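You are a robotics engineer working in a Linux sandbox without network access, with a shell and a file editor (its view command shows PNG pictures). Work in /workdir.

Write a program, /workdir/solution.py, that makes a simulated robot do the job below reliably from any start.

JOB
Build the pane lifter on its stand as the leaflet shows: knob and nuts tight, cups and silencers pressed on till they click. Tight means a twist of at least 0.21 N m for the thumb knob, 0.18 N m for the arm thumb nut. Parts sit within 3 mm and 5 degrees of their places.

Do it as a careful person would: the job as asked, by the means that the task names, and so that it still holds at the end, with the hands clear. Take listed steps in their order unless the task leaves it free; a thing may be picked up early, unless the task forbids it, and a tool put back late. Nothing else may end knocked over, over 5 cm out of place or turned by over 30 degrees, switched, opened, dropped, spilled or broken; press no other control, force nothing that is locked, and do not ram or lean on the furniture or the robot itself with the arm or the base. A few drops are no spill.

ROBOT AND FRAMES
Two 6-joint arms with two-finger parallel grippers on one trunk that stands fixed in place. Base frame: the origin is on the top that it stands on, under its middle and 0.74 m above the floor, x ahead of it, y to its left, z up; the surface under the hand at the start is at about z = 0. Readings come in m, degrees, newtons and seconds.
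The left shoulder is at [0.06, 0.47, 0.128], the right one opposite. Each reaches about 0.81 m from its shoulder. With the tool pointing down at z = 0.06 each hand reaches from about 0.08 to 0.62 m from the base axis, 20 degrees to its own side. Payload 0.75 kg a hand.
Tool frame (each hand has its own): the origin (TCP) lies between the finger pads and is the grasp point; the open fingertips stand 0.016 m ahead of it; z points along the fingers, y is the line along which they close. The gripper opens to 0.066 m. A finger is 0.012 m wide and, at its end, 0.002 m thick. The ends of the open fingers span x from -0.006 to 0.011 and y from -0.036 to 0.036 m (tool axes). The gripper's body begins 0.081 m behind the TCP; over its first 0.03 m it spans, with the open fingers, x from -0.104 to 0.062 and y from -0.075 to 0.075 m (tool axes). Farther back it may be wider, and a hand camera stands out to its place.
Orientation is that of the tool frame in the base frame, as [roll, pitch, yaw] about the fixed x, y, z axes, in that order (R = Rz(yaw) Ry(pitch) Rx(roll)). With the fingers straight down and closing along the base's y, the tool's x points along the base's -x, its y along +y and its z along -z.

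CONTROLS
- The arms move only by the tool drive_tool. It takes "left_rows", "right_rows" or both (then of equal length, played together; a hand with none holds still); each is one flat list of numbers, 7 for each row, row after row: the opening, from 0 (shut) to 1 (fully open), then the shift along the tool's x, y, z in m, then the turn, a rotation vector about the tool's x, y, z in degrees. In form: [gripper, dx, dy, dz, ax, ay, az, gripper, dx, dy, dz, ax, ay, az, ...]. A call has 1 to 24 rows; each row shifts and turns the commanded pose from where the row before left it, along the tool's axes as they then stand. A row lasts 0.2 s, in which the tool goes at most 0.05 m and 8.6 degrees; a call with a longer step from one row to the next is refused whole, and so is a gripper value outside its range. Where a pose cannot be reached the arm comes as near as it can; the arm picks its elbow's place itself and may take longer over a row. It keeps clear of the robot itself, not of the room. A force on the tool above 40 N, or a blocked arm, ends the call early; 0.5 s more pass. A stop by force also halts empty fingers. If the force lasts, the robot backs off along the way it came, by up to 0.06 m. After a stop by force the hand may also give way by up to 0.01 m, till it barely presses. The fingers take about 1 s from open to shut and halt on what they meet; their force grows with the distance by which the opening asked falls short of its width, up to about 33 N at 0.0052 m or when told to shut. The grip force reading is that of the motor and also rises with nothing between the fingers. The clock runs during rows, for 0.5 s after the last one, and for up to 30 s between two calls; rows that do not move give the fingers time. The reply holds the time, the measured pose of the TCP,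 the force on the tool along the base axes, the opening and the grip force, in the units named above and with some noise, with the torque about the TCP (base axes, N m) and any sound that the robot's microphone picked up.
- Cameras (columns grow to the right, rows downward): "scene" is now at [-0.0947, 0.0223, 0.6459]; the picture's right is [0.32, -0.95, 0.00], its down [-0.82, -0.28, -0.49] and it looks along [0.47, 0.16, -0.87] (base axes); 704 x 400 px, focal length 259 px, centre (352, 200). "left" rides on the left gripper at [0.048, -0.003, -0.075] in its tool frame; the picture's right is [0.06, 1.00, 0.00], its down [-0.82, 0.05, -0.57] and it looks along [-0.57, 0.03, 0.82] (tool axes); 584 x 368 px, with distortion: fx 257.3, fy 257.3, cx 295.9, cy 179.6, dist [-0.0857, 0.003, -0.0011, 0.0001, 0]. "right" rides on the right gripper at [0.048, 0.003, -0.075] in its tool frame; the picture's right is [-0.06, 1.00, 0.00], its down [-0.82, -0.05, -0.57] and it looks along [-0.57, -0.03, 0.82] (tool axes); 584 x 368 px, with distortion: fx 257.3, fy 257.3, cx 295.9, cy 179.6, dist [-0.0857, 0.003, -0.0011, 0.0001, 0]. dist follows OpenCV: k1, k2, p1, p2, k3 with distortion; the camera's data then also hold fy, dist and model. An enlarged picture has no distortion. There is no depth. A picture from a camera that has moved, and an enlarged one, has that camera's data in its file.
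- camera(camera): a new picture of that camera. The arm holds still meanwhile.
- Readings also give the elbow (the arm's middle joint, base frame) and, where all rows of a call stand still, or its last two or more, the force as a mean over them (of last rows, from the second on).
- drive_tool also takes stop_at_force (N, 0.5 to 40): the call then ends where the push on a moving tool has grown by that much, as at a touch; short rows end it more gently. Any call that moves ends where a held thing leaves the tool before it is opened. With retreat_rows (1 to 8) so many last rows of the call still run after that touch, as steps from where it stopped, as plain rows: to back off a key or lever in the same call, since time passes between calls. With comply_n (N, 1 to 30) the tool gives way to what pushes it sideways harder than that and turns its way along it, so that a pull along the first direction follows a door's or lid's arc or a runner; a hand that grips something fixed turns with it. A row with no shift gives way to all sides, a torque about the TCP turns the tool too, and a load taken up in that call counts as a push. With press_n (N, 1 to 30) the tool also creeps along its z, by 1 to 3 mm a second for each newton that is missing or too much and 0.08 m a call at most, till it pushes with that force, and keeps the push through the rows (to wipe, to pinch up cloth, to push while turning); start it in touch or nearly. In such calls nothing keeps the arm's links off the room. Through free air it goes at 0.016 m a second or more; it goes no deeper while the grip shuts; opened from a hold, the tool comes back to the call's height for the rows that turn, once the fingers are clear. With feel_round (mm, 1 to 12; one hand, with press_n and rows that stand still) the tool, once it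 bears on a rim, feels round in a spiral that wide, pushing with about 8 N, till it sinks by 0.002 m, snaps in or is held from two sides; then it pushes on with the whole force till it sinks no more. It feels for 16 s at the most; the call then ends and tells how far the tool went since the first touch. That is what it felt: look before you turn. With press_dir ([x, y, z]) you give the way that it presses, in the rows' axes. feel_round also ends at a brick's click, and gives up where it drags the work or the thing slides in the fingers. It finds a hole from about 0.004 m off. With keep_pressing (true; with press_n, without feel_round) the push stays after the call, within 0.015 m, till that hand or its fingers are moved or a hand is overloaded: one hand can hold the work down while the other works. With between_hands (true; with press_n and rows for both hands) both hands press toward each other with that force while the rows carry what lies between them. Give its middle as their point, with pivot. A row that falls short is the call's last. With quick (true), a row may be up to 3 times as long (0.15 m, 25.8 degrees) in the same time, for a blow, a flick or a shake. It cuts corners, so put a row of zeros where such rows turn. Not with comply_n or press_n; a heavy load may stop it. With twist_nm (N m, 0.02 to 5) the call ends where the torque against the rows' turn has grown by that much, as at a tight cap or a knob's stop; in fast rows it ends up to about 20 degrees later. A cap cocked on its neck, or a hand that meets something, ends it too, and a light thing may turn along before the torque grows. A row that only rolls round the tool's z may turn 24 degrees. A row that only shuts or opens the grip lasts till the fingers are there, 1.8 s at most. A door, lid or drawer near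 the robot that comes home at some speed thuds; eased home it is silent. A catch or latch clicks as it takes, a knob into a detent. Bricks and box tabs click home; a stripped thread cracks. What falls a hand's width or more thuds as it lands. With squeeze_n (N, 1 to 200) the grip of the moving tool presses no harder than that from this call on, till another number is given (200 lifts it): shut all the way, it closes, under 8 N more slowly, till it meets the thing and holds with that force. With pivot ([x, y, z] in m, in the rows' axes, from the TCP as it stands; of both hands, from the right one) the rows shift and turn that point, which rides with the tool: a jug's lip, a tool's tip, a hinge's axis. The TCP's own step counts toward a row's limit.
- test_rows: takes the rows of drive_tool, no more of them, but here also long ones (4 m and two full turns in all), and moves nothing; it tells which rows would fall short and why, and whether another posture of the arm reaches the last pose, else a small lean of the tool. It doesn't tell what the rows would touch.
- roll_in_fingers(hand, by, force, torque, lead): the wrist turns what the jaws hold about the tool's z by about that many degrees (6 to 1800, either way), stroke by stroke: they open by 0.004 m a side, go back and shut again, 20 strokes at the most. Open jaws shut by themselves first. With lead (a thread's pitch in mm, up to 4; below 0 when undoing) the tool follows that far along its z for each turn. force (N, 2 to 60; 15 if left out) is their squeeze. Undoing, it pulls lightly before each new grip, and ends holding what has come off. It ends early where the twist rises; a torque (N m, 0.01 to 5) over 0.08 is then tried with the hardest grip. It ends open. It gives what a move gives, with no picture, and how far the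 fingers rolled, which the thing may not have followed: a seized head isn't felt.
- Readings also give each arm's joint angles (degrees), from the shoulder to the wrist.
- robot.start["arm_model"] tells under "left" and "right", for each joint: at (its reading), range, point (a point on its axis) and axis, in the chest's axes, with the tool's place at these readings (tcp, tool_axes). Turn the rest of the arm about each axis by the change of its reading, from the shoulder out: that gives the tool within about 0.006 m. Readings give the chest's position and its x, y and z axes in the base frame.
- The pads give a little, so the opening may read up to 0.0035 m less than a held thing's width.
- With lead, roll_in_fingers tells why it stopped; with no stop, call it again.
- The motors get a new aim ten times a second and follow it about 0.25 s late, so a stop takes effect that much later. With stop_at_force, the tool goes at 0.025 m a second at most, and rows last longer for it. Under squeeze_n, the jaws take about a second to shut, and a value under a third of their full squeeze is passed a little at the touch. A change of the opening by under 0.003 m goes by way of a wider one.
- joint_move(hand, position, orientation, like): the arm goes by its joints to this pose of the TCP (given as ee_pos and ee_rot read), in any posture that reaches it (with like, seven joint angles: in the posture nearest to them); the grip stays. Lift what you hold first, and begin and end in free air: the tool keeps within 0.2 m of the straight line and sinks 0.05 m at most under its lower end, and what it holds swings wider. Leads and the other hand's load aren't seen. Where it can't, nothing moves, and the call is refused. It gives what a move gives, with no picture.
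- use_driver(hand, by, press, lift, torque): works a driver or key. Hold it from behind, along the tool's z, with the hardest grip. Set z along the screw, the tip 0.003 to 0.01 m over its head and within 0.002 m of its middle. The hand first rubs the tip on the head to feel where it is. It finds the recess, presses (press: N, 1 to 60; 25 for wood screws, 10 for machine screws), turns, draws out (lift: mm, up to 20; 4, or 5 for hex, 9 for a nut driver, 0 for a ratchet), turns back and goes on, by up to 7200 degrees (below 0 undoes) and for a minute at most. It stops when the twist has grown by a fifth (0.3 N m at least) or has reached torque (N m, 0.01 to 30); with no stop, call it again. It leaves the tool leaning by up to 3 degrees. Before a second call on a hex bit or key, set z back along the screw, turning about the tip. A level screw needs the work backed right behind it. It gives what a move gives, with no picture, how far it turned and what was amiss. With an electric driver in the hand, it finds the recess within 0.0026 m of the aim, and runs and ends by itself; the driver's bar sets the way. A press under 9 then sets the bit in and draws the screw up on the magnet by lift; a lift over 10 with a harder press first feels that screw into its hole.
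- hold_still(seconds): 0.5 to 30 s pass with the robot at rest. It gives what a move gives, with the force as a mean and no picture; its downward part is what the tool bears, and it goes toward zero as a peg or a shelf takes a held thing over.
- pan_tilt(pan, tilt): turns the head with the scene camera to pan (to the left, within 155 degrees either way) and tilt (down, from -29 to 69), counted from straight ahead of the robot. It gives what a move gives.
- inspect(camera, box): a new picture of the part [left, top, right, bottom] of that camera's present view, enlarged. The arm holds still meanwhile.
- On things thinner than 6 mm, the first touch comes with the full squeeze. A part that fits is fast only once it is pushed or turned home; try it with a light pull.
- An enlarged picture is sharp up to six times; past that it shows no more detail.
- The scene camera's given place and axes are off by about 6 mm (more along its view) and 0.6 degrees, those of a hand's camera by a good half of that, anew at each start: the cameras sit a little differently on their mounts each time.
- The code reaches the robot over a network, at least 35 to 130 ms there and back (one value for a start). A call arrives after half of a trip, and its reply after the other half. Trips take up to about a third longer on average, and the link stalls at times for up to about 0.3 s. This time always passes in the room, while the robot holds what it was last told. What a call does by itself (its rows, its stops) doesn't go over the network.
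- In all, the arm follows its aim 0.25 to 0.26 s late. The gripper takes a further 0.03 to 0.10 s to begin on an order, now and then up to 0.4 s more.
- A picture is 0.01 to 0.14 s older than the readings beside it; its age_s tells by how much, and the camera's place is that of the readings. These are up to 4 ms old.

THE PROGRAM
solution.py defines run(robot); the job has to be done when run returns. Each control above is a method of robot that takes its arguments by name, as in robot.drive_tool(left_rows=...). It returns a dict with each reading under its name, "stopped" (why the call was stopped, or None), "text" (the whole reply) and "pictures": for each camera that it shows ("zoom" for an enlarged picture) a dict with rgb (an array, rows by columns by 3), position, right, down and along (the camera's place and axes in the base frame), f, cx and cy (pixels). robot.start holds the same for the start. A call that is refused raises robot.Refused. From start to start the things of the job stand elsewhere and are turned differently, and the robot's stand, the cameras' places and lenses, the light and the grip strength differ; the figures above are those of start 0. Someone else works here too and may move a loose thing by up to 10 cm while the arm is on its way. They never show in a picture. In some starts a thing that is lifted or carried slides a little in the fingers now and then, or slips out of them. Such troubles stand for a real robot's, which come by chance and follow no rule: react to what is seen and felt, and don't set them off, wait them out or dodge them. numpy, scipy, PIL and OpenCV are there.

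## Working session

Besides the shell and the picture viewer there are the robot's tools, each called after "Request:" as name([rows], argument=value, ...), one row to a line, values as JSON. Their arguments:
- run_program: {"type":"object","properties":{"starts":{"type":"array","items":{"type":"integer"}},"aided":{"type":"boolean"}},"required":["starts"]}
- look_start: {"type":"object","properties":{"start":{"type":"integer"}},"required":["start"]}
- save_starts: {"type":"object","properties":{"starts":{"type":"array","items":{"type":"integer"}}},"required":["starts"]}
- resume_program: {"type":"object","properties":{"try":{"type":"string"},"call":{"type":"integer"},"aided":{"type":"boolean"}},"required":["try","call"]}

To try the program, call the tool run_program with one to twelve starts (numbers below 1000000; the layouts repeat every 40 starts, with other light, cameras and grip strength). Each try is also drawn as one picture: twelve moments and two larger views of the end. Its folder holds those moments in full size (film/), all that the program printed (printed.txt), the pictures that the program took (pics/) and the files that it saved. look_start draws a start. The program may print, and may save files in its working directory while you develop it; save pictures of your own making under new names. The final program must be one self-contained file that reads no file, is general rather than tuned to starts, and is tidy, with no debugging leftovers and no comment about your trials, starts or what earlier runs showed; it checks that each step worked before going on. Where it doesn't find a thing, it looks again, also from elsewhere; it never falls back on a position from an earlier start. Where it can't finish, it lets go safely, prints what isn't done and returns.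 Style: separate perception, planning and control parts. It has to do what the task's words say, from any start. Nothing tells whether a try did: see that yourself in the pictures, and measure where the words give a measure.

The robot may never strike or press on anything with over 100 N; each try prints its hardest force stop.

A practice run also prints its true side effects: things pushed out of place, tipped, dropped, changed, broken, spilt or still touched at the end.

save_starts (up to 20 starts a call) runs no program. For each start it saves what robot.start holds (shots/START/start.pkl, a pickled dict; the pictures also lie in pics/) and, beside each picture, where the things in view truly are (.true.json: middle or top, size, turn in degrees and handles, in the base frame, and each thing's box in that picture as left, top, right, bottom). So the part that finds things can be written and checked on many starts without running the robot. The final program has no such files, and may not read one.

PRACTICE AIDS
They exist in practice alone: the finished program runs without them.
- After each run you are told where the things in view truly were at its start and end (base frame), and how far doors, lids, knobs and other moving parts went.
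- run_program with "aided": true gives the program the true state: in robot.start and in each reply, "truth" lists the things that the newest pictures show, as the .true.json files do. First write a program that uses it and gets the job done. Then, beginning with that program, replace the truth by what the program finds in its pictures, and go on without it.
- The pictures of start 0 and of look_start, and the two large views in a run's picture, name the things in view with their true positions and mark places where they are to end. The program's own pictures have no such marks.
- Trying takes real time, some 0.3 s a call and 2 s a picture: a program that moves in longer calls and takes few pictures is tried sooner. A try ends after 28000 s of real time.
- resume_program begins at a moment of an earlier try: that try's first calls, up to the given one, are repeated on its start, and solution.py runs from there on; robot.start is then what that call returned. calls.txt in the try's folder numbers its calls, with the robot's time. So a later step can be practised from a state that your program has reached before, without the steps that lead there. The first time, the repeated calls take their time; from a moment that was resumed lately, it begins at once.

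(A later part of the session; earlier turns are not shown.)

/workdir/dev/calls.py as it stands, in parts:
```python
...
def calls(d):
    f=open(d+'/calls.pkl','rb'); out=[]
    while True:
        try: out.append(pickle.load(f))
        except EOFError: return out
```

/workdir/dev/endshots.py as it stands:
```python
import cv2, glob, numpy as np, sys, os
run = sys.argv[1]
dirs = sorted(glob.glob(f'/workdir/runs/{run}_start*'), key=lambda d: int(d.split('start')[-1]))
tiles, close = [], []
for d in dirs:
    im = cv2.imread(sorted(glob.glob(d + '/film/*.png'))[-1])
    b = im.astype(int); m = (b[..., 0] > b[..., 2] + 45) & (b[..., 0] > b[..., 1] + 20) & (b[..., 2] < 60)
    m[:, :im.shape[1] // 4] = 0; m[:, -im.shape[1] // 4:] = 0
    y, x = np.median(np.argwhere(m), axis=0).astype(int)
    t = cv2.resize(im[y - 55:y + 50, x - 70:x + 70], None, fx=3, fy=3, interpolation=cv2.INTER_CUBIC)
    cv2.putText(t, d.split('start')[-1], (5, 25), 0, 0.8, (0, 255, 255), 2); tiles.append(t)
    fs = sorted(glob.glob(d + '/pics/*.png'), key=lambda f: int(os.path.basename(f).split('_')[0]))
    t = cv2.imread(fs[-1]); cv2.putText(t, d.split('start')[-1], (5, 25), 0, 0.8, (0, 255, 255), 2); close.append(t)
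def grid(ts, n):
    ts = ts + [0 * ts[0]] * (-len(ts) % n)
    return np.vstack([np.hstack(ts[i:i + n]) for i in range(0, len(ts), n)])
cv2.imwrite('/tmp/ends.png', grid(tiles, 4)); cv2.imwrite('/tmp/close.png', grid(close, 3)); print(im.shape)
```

View /tmp/ends050.png

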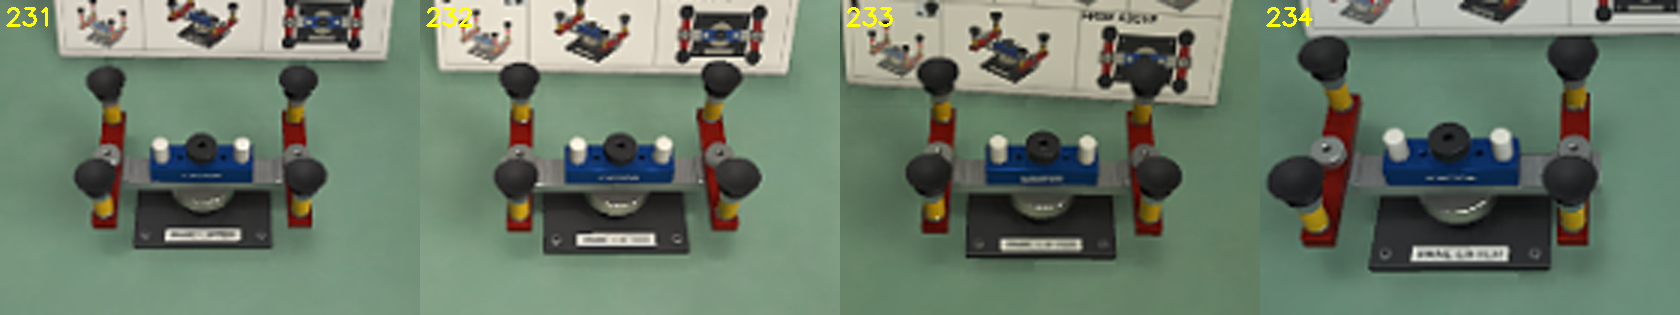

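Request:
run_program(starts=[235,236,237,238,239,240])

```text
start 235: the program ran to its end; ended at 1731 s after 1299 calls; force stops 0; side effects: none; picture: runs/051_start235/film.png
truly, at the start (base frame, m): main beam middle [0.122, 0.196, 0.018], turned 8.0 degrees; vacuum ejector middle [0.449, 0.414, 0.011], turned 135.0 degrees; cross arm middle [0.416, 0.176, 0.025], turned -96.0 degrees; buffer sleeve middle [0.57, -0.021, 0.012], turned 61.0 degrees; buffer sleeve middle [0.32, -0.23, 0.012], turned -2.0 degrees; cross arm middle [0.427, 0.281, 0.025], turned 149.0 degrees; buffer sleeve middle [0.308, -0.172, 0.012], turned -123.0 degrees; buffer sleeve middle [0.409, -0.024, 0.012], turned -171.0 degrees; thumb knob middle [0.311, 0.07, 0.01], turned -1.0 degrees; arm thumb nut middle [0.523, -0.002, 0.008], turned -35.0 degrees; exhaust silencer middle [0.159, 0.079, 0.016], turned -140.0 degrees; bellows suction cup middle [0.468, -0.064, 0.016], turned -123.0 degrees; bellows suction cup middle [0.555, -0.405, 0.016], turned -82.0 degrees; arm thumb nut middle [0.562, 0.087, 0.008], turned -23.0 degrees; exhaust silencer middle [0.396, -0.269, 0.016], turned -71.0 degrees; bellows suction cup middle [0.132, -0.019, 0.016], turned 179.0 degrees
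truly, at the end (base frame, m): main beam middle [0.41, 0.08, 0.068], turned 90.0 degrees; vacuum ejector middle [0.41, 0.08, 0.073], turned -89.0 degrees; cross arm middle [0.409, 0.177, 0.087], turned 91.0 degrees; buffer sleeve middle [0.351, -0.019, 0.09], turned 16.0 degrees; buffer sleeve middle [0.348, 0.175, 0.09], turned 0.0 degrees; cross arm middle [0.411, -0.018, 0.087], turned -89.0 degrees; buffer sleeve middle [0.471, -0.016, 0.09], turned -110.0 degrees; thumb knob middle [0.41, 0.08, 0.093], turned 89.0 degrees; arm thumb nut middle [0.41, 0.177, 0.082], turned -151.0 degrees; exhaust silencer middle [0.41, 0.121, 0.091], turned -49.0 degrees; bellows suction cup middle [0.351, -0.019, 0.118], turned 163.0 degrees; bellows suction cup middle [0.349, 0.175, 0.118], turned -74.0 degrees; arm thumb nut middle [0.411, -0.017, 0.082], turned -23.0 degrees; exhaust silencer middle [0.411, 0.039, 0.091], turned -174.0 degrees; bellows suction cup middle [0.469, 0.178, 0.118], turned 45.0 degrees; bellows suction cup middle [0.471, -0.017, 0.118], turned 35.0 degrees
Setback: the right arm was stopped: stopped in row 9 (right hand): the arm was blocked (hand on something outside); the commanded pose is now the measured one
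Setback: the right arm was stopped: stopped in row 1 (right hand): the held thing left the tool; the commanded pose is now the measured one
Setback: the near left cup has not gone on straight
Setback: the near left cup has not gone on straight
The pane lifter is built.

start 236: the program ran to its end; ended at 1606 s after 1184 calls; force stops 0; side effects: none; picture: runs/051_start236/film.png
truly, at the start (base frame, m): main beam middle [0.099, 0.233, 0.018], turned 91.0 degrees; vacuum ejector middle [0.347, 0.342, 0.011], turned 95.0 degrees; cross arm middle [0.463, 0.348, 0.025], turned -35.0 degrees; buffer sleeve middle [0.206, 0.175, 0.012], turned 175.0 degrees; buffer sleeve middle [0.273, -0.117, 0.012], turned 103.0 degrees; cross arm middle [0.285, 0.591, 0.025], turned 113.0 degrees; buffer sleeve middle [0.35, -0.286, 0.012], turned -65.0 degrees; buffer sleeve middle [0.342, -0.42, 0.012], turned 39.0 degrees; thumb knob middle [0.141, 0.05, 0.01], turned 77.0 degrees; arm thumb nut middle [0.247, -0.008, 0.008], turned -125.0 degrees; exhaust silencer middle [0.407, -0.341, 0.016], turned 102.0 degrees; bellows suction cup middle [0.42, -0.014, 0.016], turned 79.0 degrees; bellows suction cup middle [0.531, -0.269, 0.016], turned 166.0 degrees; arm thumb nut middle [0.145, -0.086, 0.008], turned -165.0 degrees; exhaust silencer middle [0.476, -0.24, 0.008], turned -91.0 degrees; bellows suction cup middle [0.146, -0.266, 0.016], turned -35.0 degrees
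truly, at the end (base frame, m): main beam middle [0.36, 0.13, 0.068], turned -90.0 degrees; vacuum ejector middle [0.36, 0.13, 0.073], turned 90.0 degrees; cross arm middle [0.359, 0.227, 0.087], turned -89.0 degrees; buffer sleeve middle [0.419, 0.227, 0.09], turned 177.0 degrees; buffer sleeve middle [0.299, 0.226, 0.09], turned 148.0 degrees; cross arm middle [0.359, 0.033, 0.087], turned -90.0 degrees; buffer sleeve middle [0.299, 0.033, 0.09], turned 130.0 degrees; buffer sleeve middle [0.42, 0.033, 0.09], turned -53.0 degrees; thumb knob middle [0.36, 0.13, 0.093], turned 159.0 degrees; arm thumb nut middle [0.36, 0.033, 0.082], turned -24.0 degrees; exhaust silencer middle [0.36, 0.171, 0.091], turned 134.0 degrees; bellows suction cup middle [0.299, 0.033, 0.118], turned -24.0 degrees; bellows suction cup middle [0.419, 0.227, 0.118], turned -14.0 degrees; arm thumb nut middle [0.36, 0.227, 0.082], turned 171.0 degrees; exhaust silencer middle [0.36, 0.089, 0.091], turned 179.0 degrees; bellows suction cup middle [0.299, 0.226, 0.118], turned -28.0 degrees
Setback: the left arm was stopped: stopped in row 15 (left hand): the held thing left the tool; the commanded pose is now the measured one
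Setback: the sleeve is not as it was seen
Setback: the near left cup has not gone on straight
Setback: the near left cup has not gone on straight
The pane lifter is built.

start 237: the program ran to its end; ended at 1476 s after 1023 calls; force stops 0; side effects: none; picture: runs/051_start237/film.png
truly, at the start (base frame, m): main beam middle [0.152, 0.118, 0.018], turned 79.0 degrees; vacuum ejector middle [0.432, 0.095, 0.011], turned -107.0 degrees; cross arm middle [0.501, 0.467, 0.025], turned -142.0 degrees; buffer sleeve middle [0.142, -0.238, 0.012], turned -178.0 degrees; buffer sleeve middle [0.252, -0.317, 0.012], turned -144.0 degrees; cross arm middle [0.31, 0.318, 0.025], turned -160.0 degrees; buffer sleeve middle [0.241, -0.029, 0.012], turned -137.0 degrees; buffer sleeve middle [0.338, -0.036, 0.012], turned 43.0 degrees; thumb knob middle [0.092, -0.065, 0.01], turned -150.0 degrees; arm thumb nut middle [0.3, -0.168, 0.008], turned -180.0 degrees; exhaust silencer middle [0.244, -0.171, 0.016], turned -130.0 degrees; bellows suction cup middle [0.189, -0.089, 0.016], turned 36.0 degrees; bellows suction cup middle [0.282, 0.179, 0.016], turned -133.0 degrees; arm thumb nut middle [0.302, -0.341, 0.008], turned -77.0 degrees; exhaust silencer middle [0.43, -0.338, 0.016], turned -40.0 degrees; bellows suction cup middle [0.397, -0.115, 0.016], turned -129.0 degrees
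truly, at the end (base frame, m): main beam middle [0.31, 0.08, 0.068], turned 90.0 degrees; vacuum ejector middle [0.311, 0.08, 0.073], turned -90.0 degrees; cross arm middle [0.31, 0.177, 0.087], turned 90.0 degrees; buffer sleeve middle [0.25, -0.018, 0.09], turned 0.0 degrees; buffer sleeve middle [0.37, -0.018, 0.09], turned 156.0 degrees; cross arm middle [0.31, -0.018, 0.087], turned -90.0 degrees; buffer sleeve middle [0.37, 0.176, 0.09], turned 41.0 degrees; buffer sleeve middle [0.25, 0.176, 0.09], turned -19.0 degrees; thumb knob middle [0.31, 0.08, 0.093], turned -95.0 degrees; arm thumb nut middle [0.31, -0.017, 0.082], turned 9.0 degrees; exhaust silencer middle [0.311, 0.121, 0.091], turned -171.0 degrees; bellows suction cup middle [0.25, 0.176, 0.118], turned 126.0 degrees; bellows suction cup middle [0.37, 0.177, 0.118], turned -22.0 degrees; arm thumb nut middle [0.31, 0.177, 0.082], turned -170.0 degrees; exhaust silencer middle [0.31, 0.039, 0.091], turned -130.0 degrees; bellows suction cup middle [0.25, -0.018, 0.118], turned -11.0 degrees
Setback: the left arm was stopped: stopped in row 1 (left hand): the held thing left the tool; the commanded pose is now the measured one
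Setback: the thumb nut is not as it was seen
The pane lifter is built.

start 238: the program ran to its end; ended at 1304 s after 966 calls; force stops 0; side effects: none; picture: runs/051_start238/film.png
truly, at the start (base frame, m): main beam middle [0.226, 0.434, 0.018], turned -108.0 degrees; vacuum ejector middle [0.368, 0.39, 0.011], turned -30.0 degrees; cross arm middle [0.393, 0.248, 0.025], turned 70.0 degrees; buffer sleeve middle [0.177, 0.017, 0.012], turned -55.0 degrees; buffer sleeve middle [0.365, -0.15, 0.012], turned -153.0 degrees; cross arm middle [0.456, 0.533, 0.025], turned -156.0 degrees; buffer sleeve middle [0.161, 0.13, 0.012], turned 48.0 degrees; buffer sleeve middle [0.419, -0.11, 0.012], turned -27.0 degrees; thumb knob middle [0.204, -0.297, 0.01], turned 156.0 degrees; arm thumb nut middle [0.285, -0.157, 0.008], turned -8.0 degrees; exhaust silencer middle [0.162, -0.147, 0.016], turned 18.0 degrees; bellows suction cup middle [0.344, -0.089, 0.016], turned -150.0 degrees; bellows suction cup middle [0.308, 0.007, 0.016], turned -57.0 degrees; arm thumb nut middle [0.231, 0.273, 0.008], turned -114.0 degrees; exhaust silencer middle [0.264, -0.224, 0.016], turned 144.0 degrees; bellows suction cup middle [0.325, -0.405, 0.016], turned -140.0 degrees
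truly, at the end (base frame, m): main beam middle [0.31, 0.129, 0.068], turned -90.0 degrees; vacuum ejector middle [0.311, 0.13, 0.073], turned 90.0 degrees; cross arm middle [0.311, 0.032, 0.087], turned 90.0 degrees; buffer sleeve middle [0.249, 0.226, 0.09], turned 126.0 degrees; buffer sleeve middle [0.371, 0.033, 0.09], turned 105.0 degrees; cross arm middle [0.309, 0.226, 0.087], turned 90.0 degrees; buffer sleeve middle [0.369, 0.227, 0.09], turned 48.0 degrees; buffer sleeve middle [0.25, 0.032, 0.09], turned -172.0 degrees; thumb knob middle [0.31, 0.13, 0.093], turned 60.0 degrees; arm thumb nut middle [0.31, 0.032, 0.082], turned -159.0 degrees; exhaust silencer middle [0.311, 0.171, 0.091], turned -11.0 degrees; bellows suction cup middle [0.249, 0.226, 0.118], turned -106.0 degrees; bellows suction cup middle [0.251, 0.032, 0.118], turned -42.0 degrees; arm thumb nut middle [0.31, 0.226, 0.082], turned 43.0 degrees; exhaust silencer middle [0.311, 0.089, 0.091], turned 39.0 degrees; bellows suction cup middle [0.371, 0.032, 0.118], turned 115.0 degrees
The pane lifter is built.

start 239: the program ran to its end; ended at 1133 s after 893 calls; force stops 0; side effects: none; picture: runs/051_start239/film.png
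truly, at the start (base frame, m): main beam middle [0.256, 0.508, 0.018], turned 143.0 degrees; vacuum ejector middle [0.431, 0.463, 0.011], turned 106.0 degrees; cross arm middle [0.461, 0.299, 0.025], turned 9.0 degrees; buffer sleeve middle [0.43, -0.094, 0.012], turned 5.0 degrees; buffer sleeve middle [0.174, 0.09, 0.012], turned -58.0 degrees; cross arm middle [0.19, 0.313, 0.025], turned -165.0 degrees; buffer sleeve middle [0.241, -0.157, 0.012], turned -17.0 degrees; buffer sleeve middle [0.126, -0.169, 0.012], turned 155.0 degrees; thumb knob middle [0.194, 0.021, 0.01], turned -155.0 degrees; arm thumb nut middle [0.414, 0.12, 0.008], turned 82.0 degrees; exhaust silencer middle [0.492, -0.294, 0.016], turned -26.0 degrees; bellows suction cup middle [0.248, 0.171, 0.016], turned -134.0 degrees; bellows suction cup middle [0.367, -0.427, 0.016], turned 164.0 degrees; arm thumb nut middle [0.38, 0.225, 0.008], turned 157.0 degrees; exhaust silencer middle [0.284, -0.115, 0.016], turned -43.0 degrees; bellows suction cup middle [0.344, -0.149, 0.016], turned 119.0 degrees
truly, at the end (base frame, m): main beam middle [0.31, 0.081, 0.068], turned 90.0 degrees; vacuum ejector middle [0.31, 0.08, 0.073], turned 90.0 degrees; cross arm middle [0.31, 0.178, 0.087], turned 90.0 degrees; buffer sleeve middle [0.37, -0.016, 0.09], turned 111.0 degrees; buffer sleeve middle [0.37, 0.178, 0.09], turned -76.0 degrees; cross arm middle [0.31, -0.016, 0.087], turned 90.0 degrees; buffer sleeve middle [0.25, 0.178, 0.09], turned 41.0 degrees; buffer sleeve middle [0.25, -0.017, 0.09], turned -25.0 degrees; thumb knob middle [0.31, 0.08, 0.093], turned 39.0 degrees; arm thumb nut middle [0.31, -0.016, 0.082], turned 80.0 degrees; exhaust silencer middle [0.31, 0.039,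 0.091], turned -116.0 degrees; bellows suction cup middle [0.37, 0.178, 0.118], turned -59.0 degrees; bellows suction cup middle [0.37, -0.016, 0.118], turned 105.0 degrees; arm thumb nut middle [0.31, 0.178, 0.082], turned -23.0 degrees; exhaust silencer middle [0.31, 0.121, 0.091], turned 122.0 degrees; bellows suction cup middle [0.25, -0.016, 0.118], turned -61.0 degrees
Setback: the left arm was stopped: stopped in row 2 (left hand): the held thing left the tool; the commanded pose is now the measured one
Setback: the thumb knob is not as it was seen
The pane lifter is built.

start 240: the program ran to its end; ended at 1357 s after 989 calls; force stops 0; side effects: none; picture: runs/051_start240/film.png
truly, at the start (base frame, m): main beam middle [0.145, 0.222, 0.018], turned 86.0 degrees; vacuum ejector middle [0.374, 0.522, 0.011], turned 156.0 degrees; cross arm middle [0.273, 0.279, 0.025], turned 71.0 degrees; buffer sleeve middle [0.243, 0.215, 0.012], turned -53.0 degrees; buffer sleeve middle [0.187, 0.01, 0.012], turned -57.0 degrees; cross arm middle [0.416, 0.401, 0.025], turned -94.0 degrees; buffer sleeve middle [0.153, -0.116, 0.012], turned -128.0 degrees; buffer sleeve middle [0.393, -0.07, 0.012], turned 33.0 degrees; thumb knob middle [0.306, -0.303, 0.01], turned -143.0 degrees; arm thumb nut middle [0.319, -0.102, 0.008], turned -72.0 degrees; exhaust silencer middle [0.09, -0.242, 0.016], turned 66.0 degrees; bellows suction cup middle [0.282, -0.201, 0.016], turned 81.0 degrees; bellows suction cup middle [0.377, -0.208, 0.016], turned -33.0 degrees; arm thumb nut middle [0.386, -0.141, 0.008], turned 142.0 degrees; exhaust silencer middle [0.367, -0.03, 0.016], turned -77.0 degrees; bellows suction cup middle [0.634, -0.216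, 0.016], turned -55.0 degrees
truly, at the end (base frame, m): main beam middle [0.359, 0.131, 0.068], turned -90.0 degrees; vacuum ejector middle [0.361, 0.13, 0.073], turned 90.0 degrees; cross arm middle [0.36, 0.033, 0.087], turned 90.0 degrees; buffer sleeve middle [0.42, 0.227, 0.09], turned -53.0 degrees; buffer sleeve middle [0.3, 0.227, 0.09], turned 119.0 degrees; cross arm middle [0.36, 0.227, 0.087], turned -90.0 degrees; buffer sleeve middle [0.42, 0.033, 0.09], turned -96.0 degrees; buffer sleeve middle [0.3, 0.033, 0.09], turned 78.0 degrees; thumb knob middle [0.36, 0.13, 0.093], turned 147.0 degrees; arm thumb nut middle [0.36, 0.034, 0.082], turned 14.0 degrees; exhaust silencer middle [0.361, 0.089, 0.091], turned -69.0 degrees; bellows suction cup middle [0.3, 0.034, 0.118], turned -85.0 degrees; bellows suction cup middle [0.3, 0.227, 0.118], turned -32.0 degrees; arm thumb nut middle [0.359, 0.228, 0.082], turned 66.0 degrees; exhaust silencer middle [0.361, 0.171, 0.091], turned -92.0 degrees; bellows suction cup middle [0.42, 0.033, 0.118], turned 34.0 degrees
Setback: the thumb knob is not as it was seen
The pane lifter is built.
```

```bash
cd /workdir/dev; OMP_NUM_THREADS=1 python3 endshots.py 051; cat around.py; cd ../runs; for d in 050_* 051_*; do echo $d $(grep pan_tilt $d/calls.txt | awk '{print $1}'); done; sed -n 1,3p 051_start235/calls.txt; ls 051_start235
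```

```text
(400, 640, 3)
import cv2, glob, numpy as np, sys, os
def pics(run):
    d = f'/workdir/runs/{run}'
    ns = [int(l.split()[0]) for l in open(d + '/calls.txt') if l.split()[-1] in ('camera', 'inspect')]
    fs = sorted(glob.glob(d + '/pics/*.png'), key=lambda f: int(os.path.basename(f).split('_')[0]))[3:]
    assert len(ns) == len(fs), (len(ns), len(fs))
    return list(zip(ns, fs))
rows = []
for spec in sys.argv[1:]:
    run, n, a, b = spec.split(':'); P = pics(run); i = next(k for k, (m, f) in enumerate(P) if m >= int(n))
    row = []
    for m, f in P[i - int(a):i + int(b)]:
        t = cv2.resize(cv2.imread(f), (400, 252)); cv2.putText(t, f'{run[-2:]} c{m}', (5, 20), 0, 0.6, (0, 255, 255), 2); row.append(t)
    rows.append(np.hstack(row))
cv2.imwrite('/tmp/a.png', np.vstack(rows))
050_start231 5 1101
050_start232 5
050_start233 5
050_start234 5 63
051_start235 5
051_start236 5 226 765
051_start237 5 350 559
051_start238 5
051_start239 5 95 209
051_start240 5
1 0.8 s joint_move
2 4.8 s drive_tool
3 5.6 s joint_move
calls.txt
film
film.png
pics
printed.txt
solution.py
```

View /tmp/ends.png

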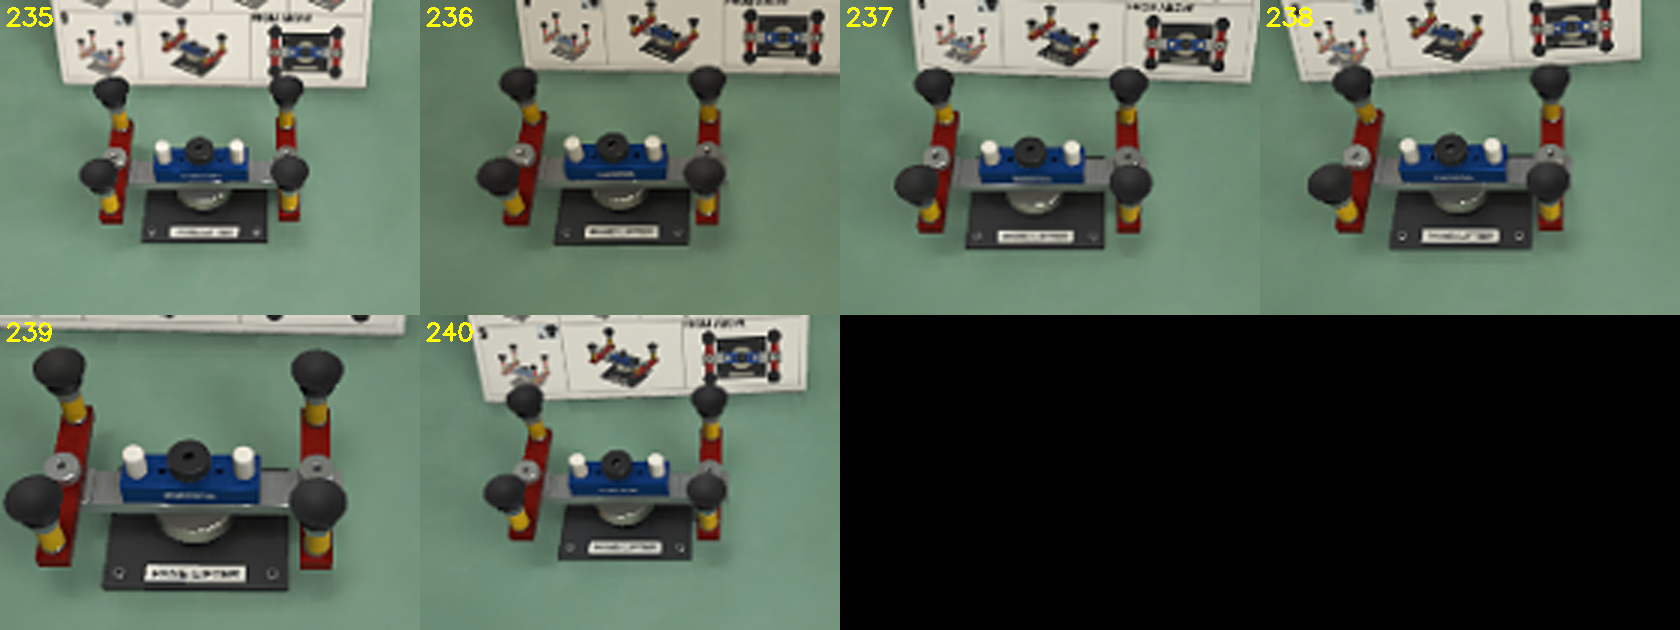

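```bash
cd /workdir/dev; export OMP_NUM_THREADS=1; python3 around.py 050_start234:63:4:1 051_start236:226:4:1 051_start237:350:4:1 051_start239:95:4:1 050_start231:1101:4:1; cp /tmp/a.png /tmp/slips.png
python3 - <<'EOF'
import cv2, glob, os, numpy as np
d='/workdir/runs/051_start235'
ns=[int(l.split()[0]) for l in open(d+'/calls.txt') if l.split()[-1] in ('camera','inspect')]
fs=sorted(glob.glob(d+'/pics/*.png'),key=lambda f:int(os.path.basename(f).split('_')[0]))[3:]
T=[]
for n,f in zip(ns,fs):
    if 'right' in f:
        t=cv2.resize(cv2.imread(f),(180,113)); cv2.putText(t,str(n),(3,14),0,0.45,(0,255,255),1); T.append(t)
T+= [np.zeros_like(T[0])]*(-len(T)%11)
cv2.imwrite('/tmp/b.png',np.vstack([np.hstack(T[i:i+11]) for i in range(0,len(T),11)]))
EOF
```

```text
(no output)
```

View /tmp/slips.png

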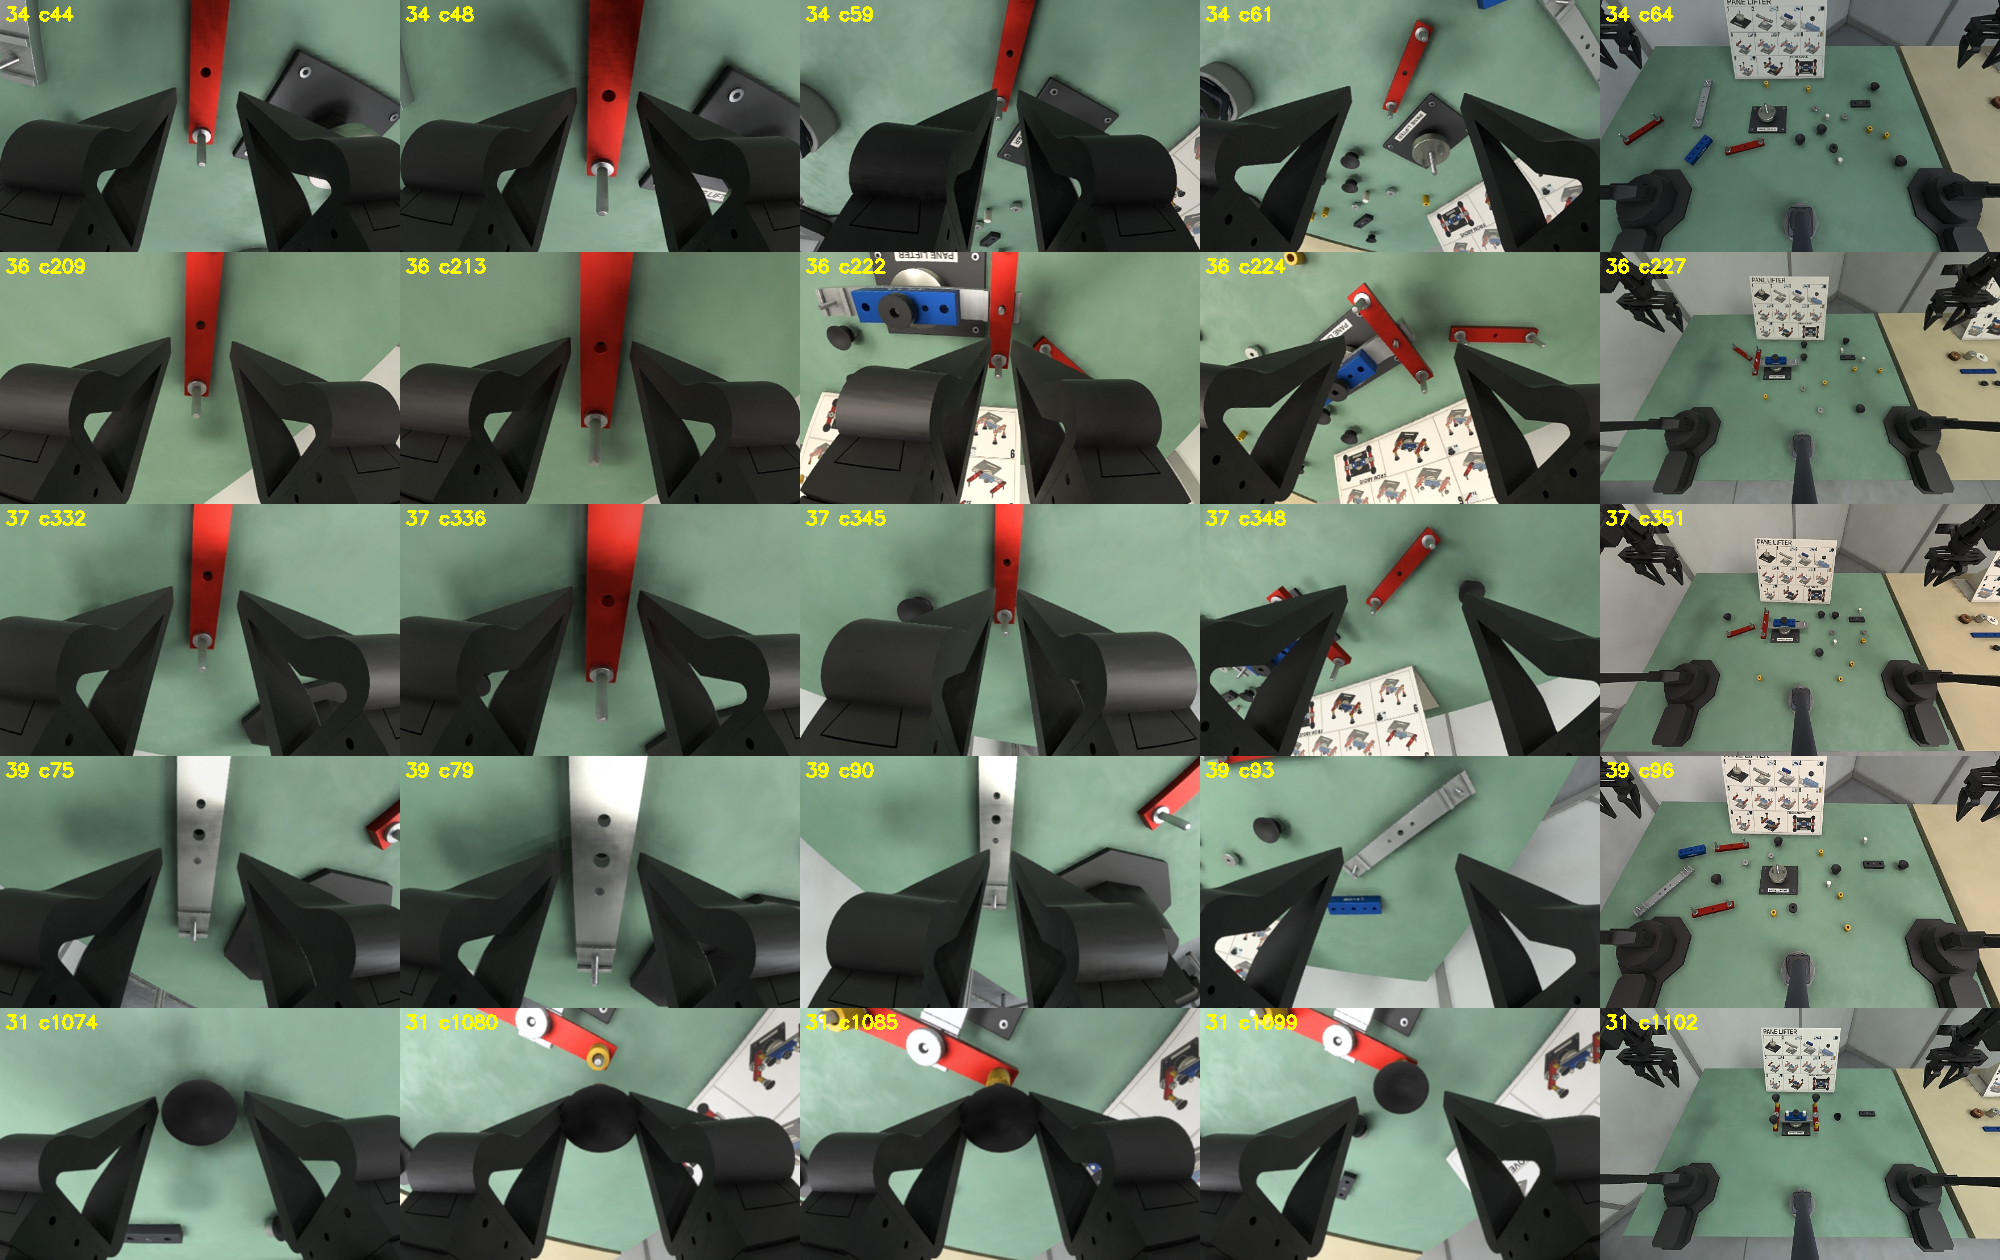

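View /tmp/b.png

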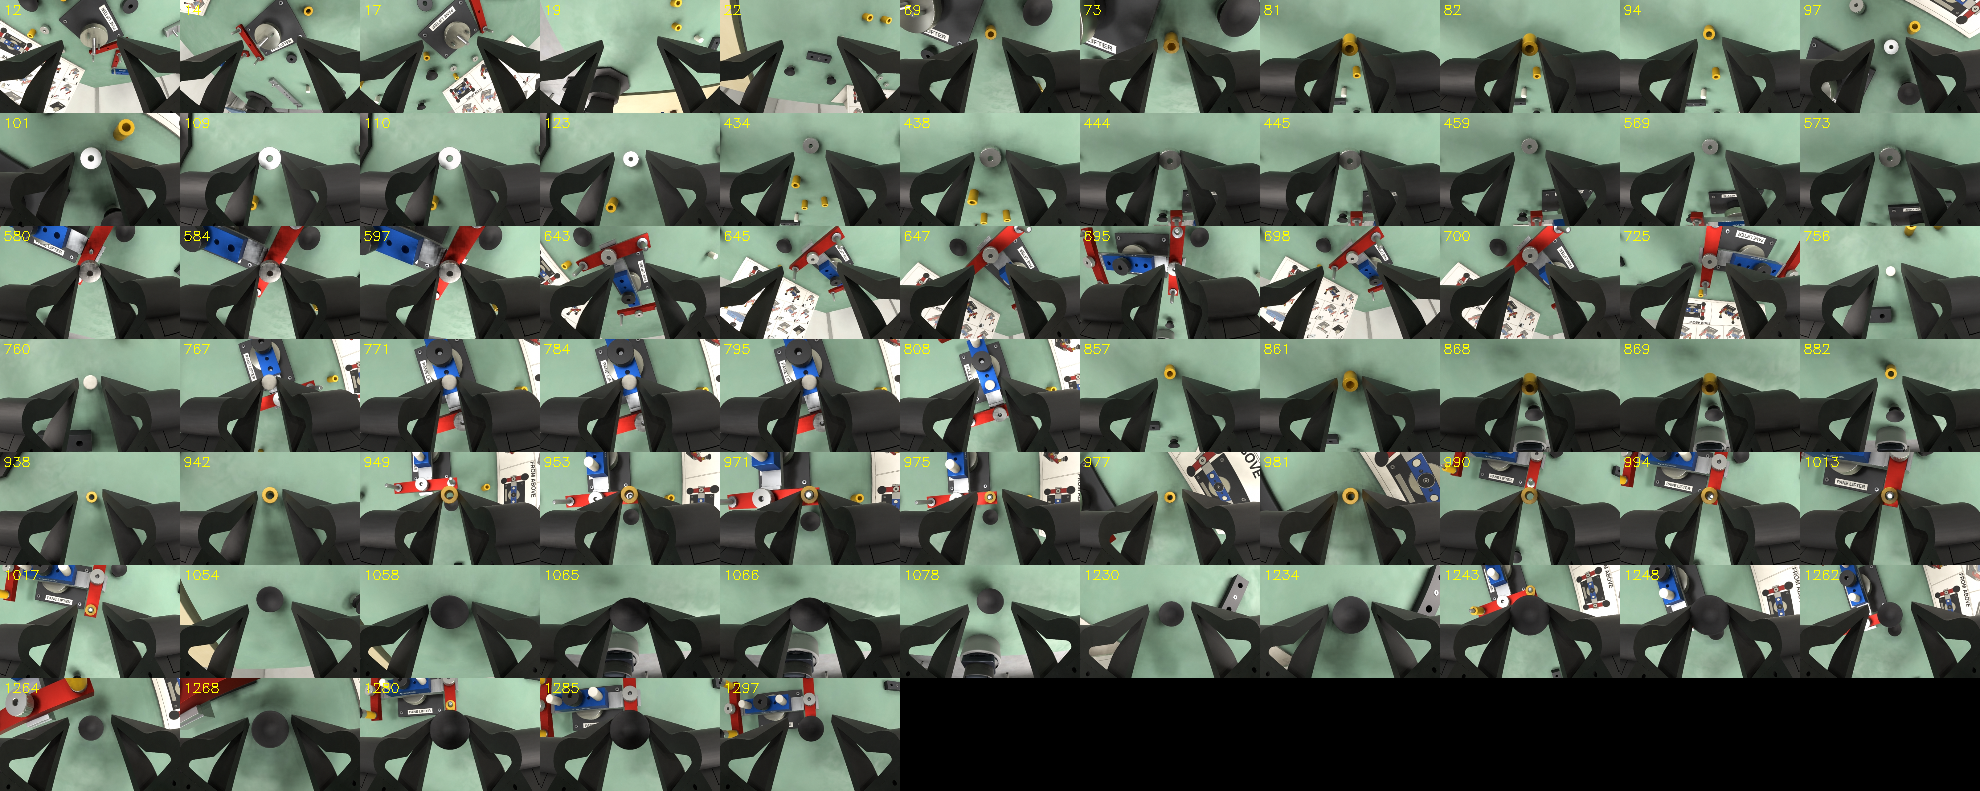

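```bash
cd /workdir; cmp solution.py runs/051_start240/solution.py && cmp solution.py runs/050_start231/solution.py && echo "same file as in the last ten tries"; grep -nEi "pickle|open\(|imwrite|truth|trial|debug|start [0-9]" solution.py; wc -l solution.py
```

```text
same file as in the last ten tries
2760 solution.py
```

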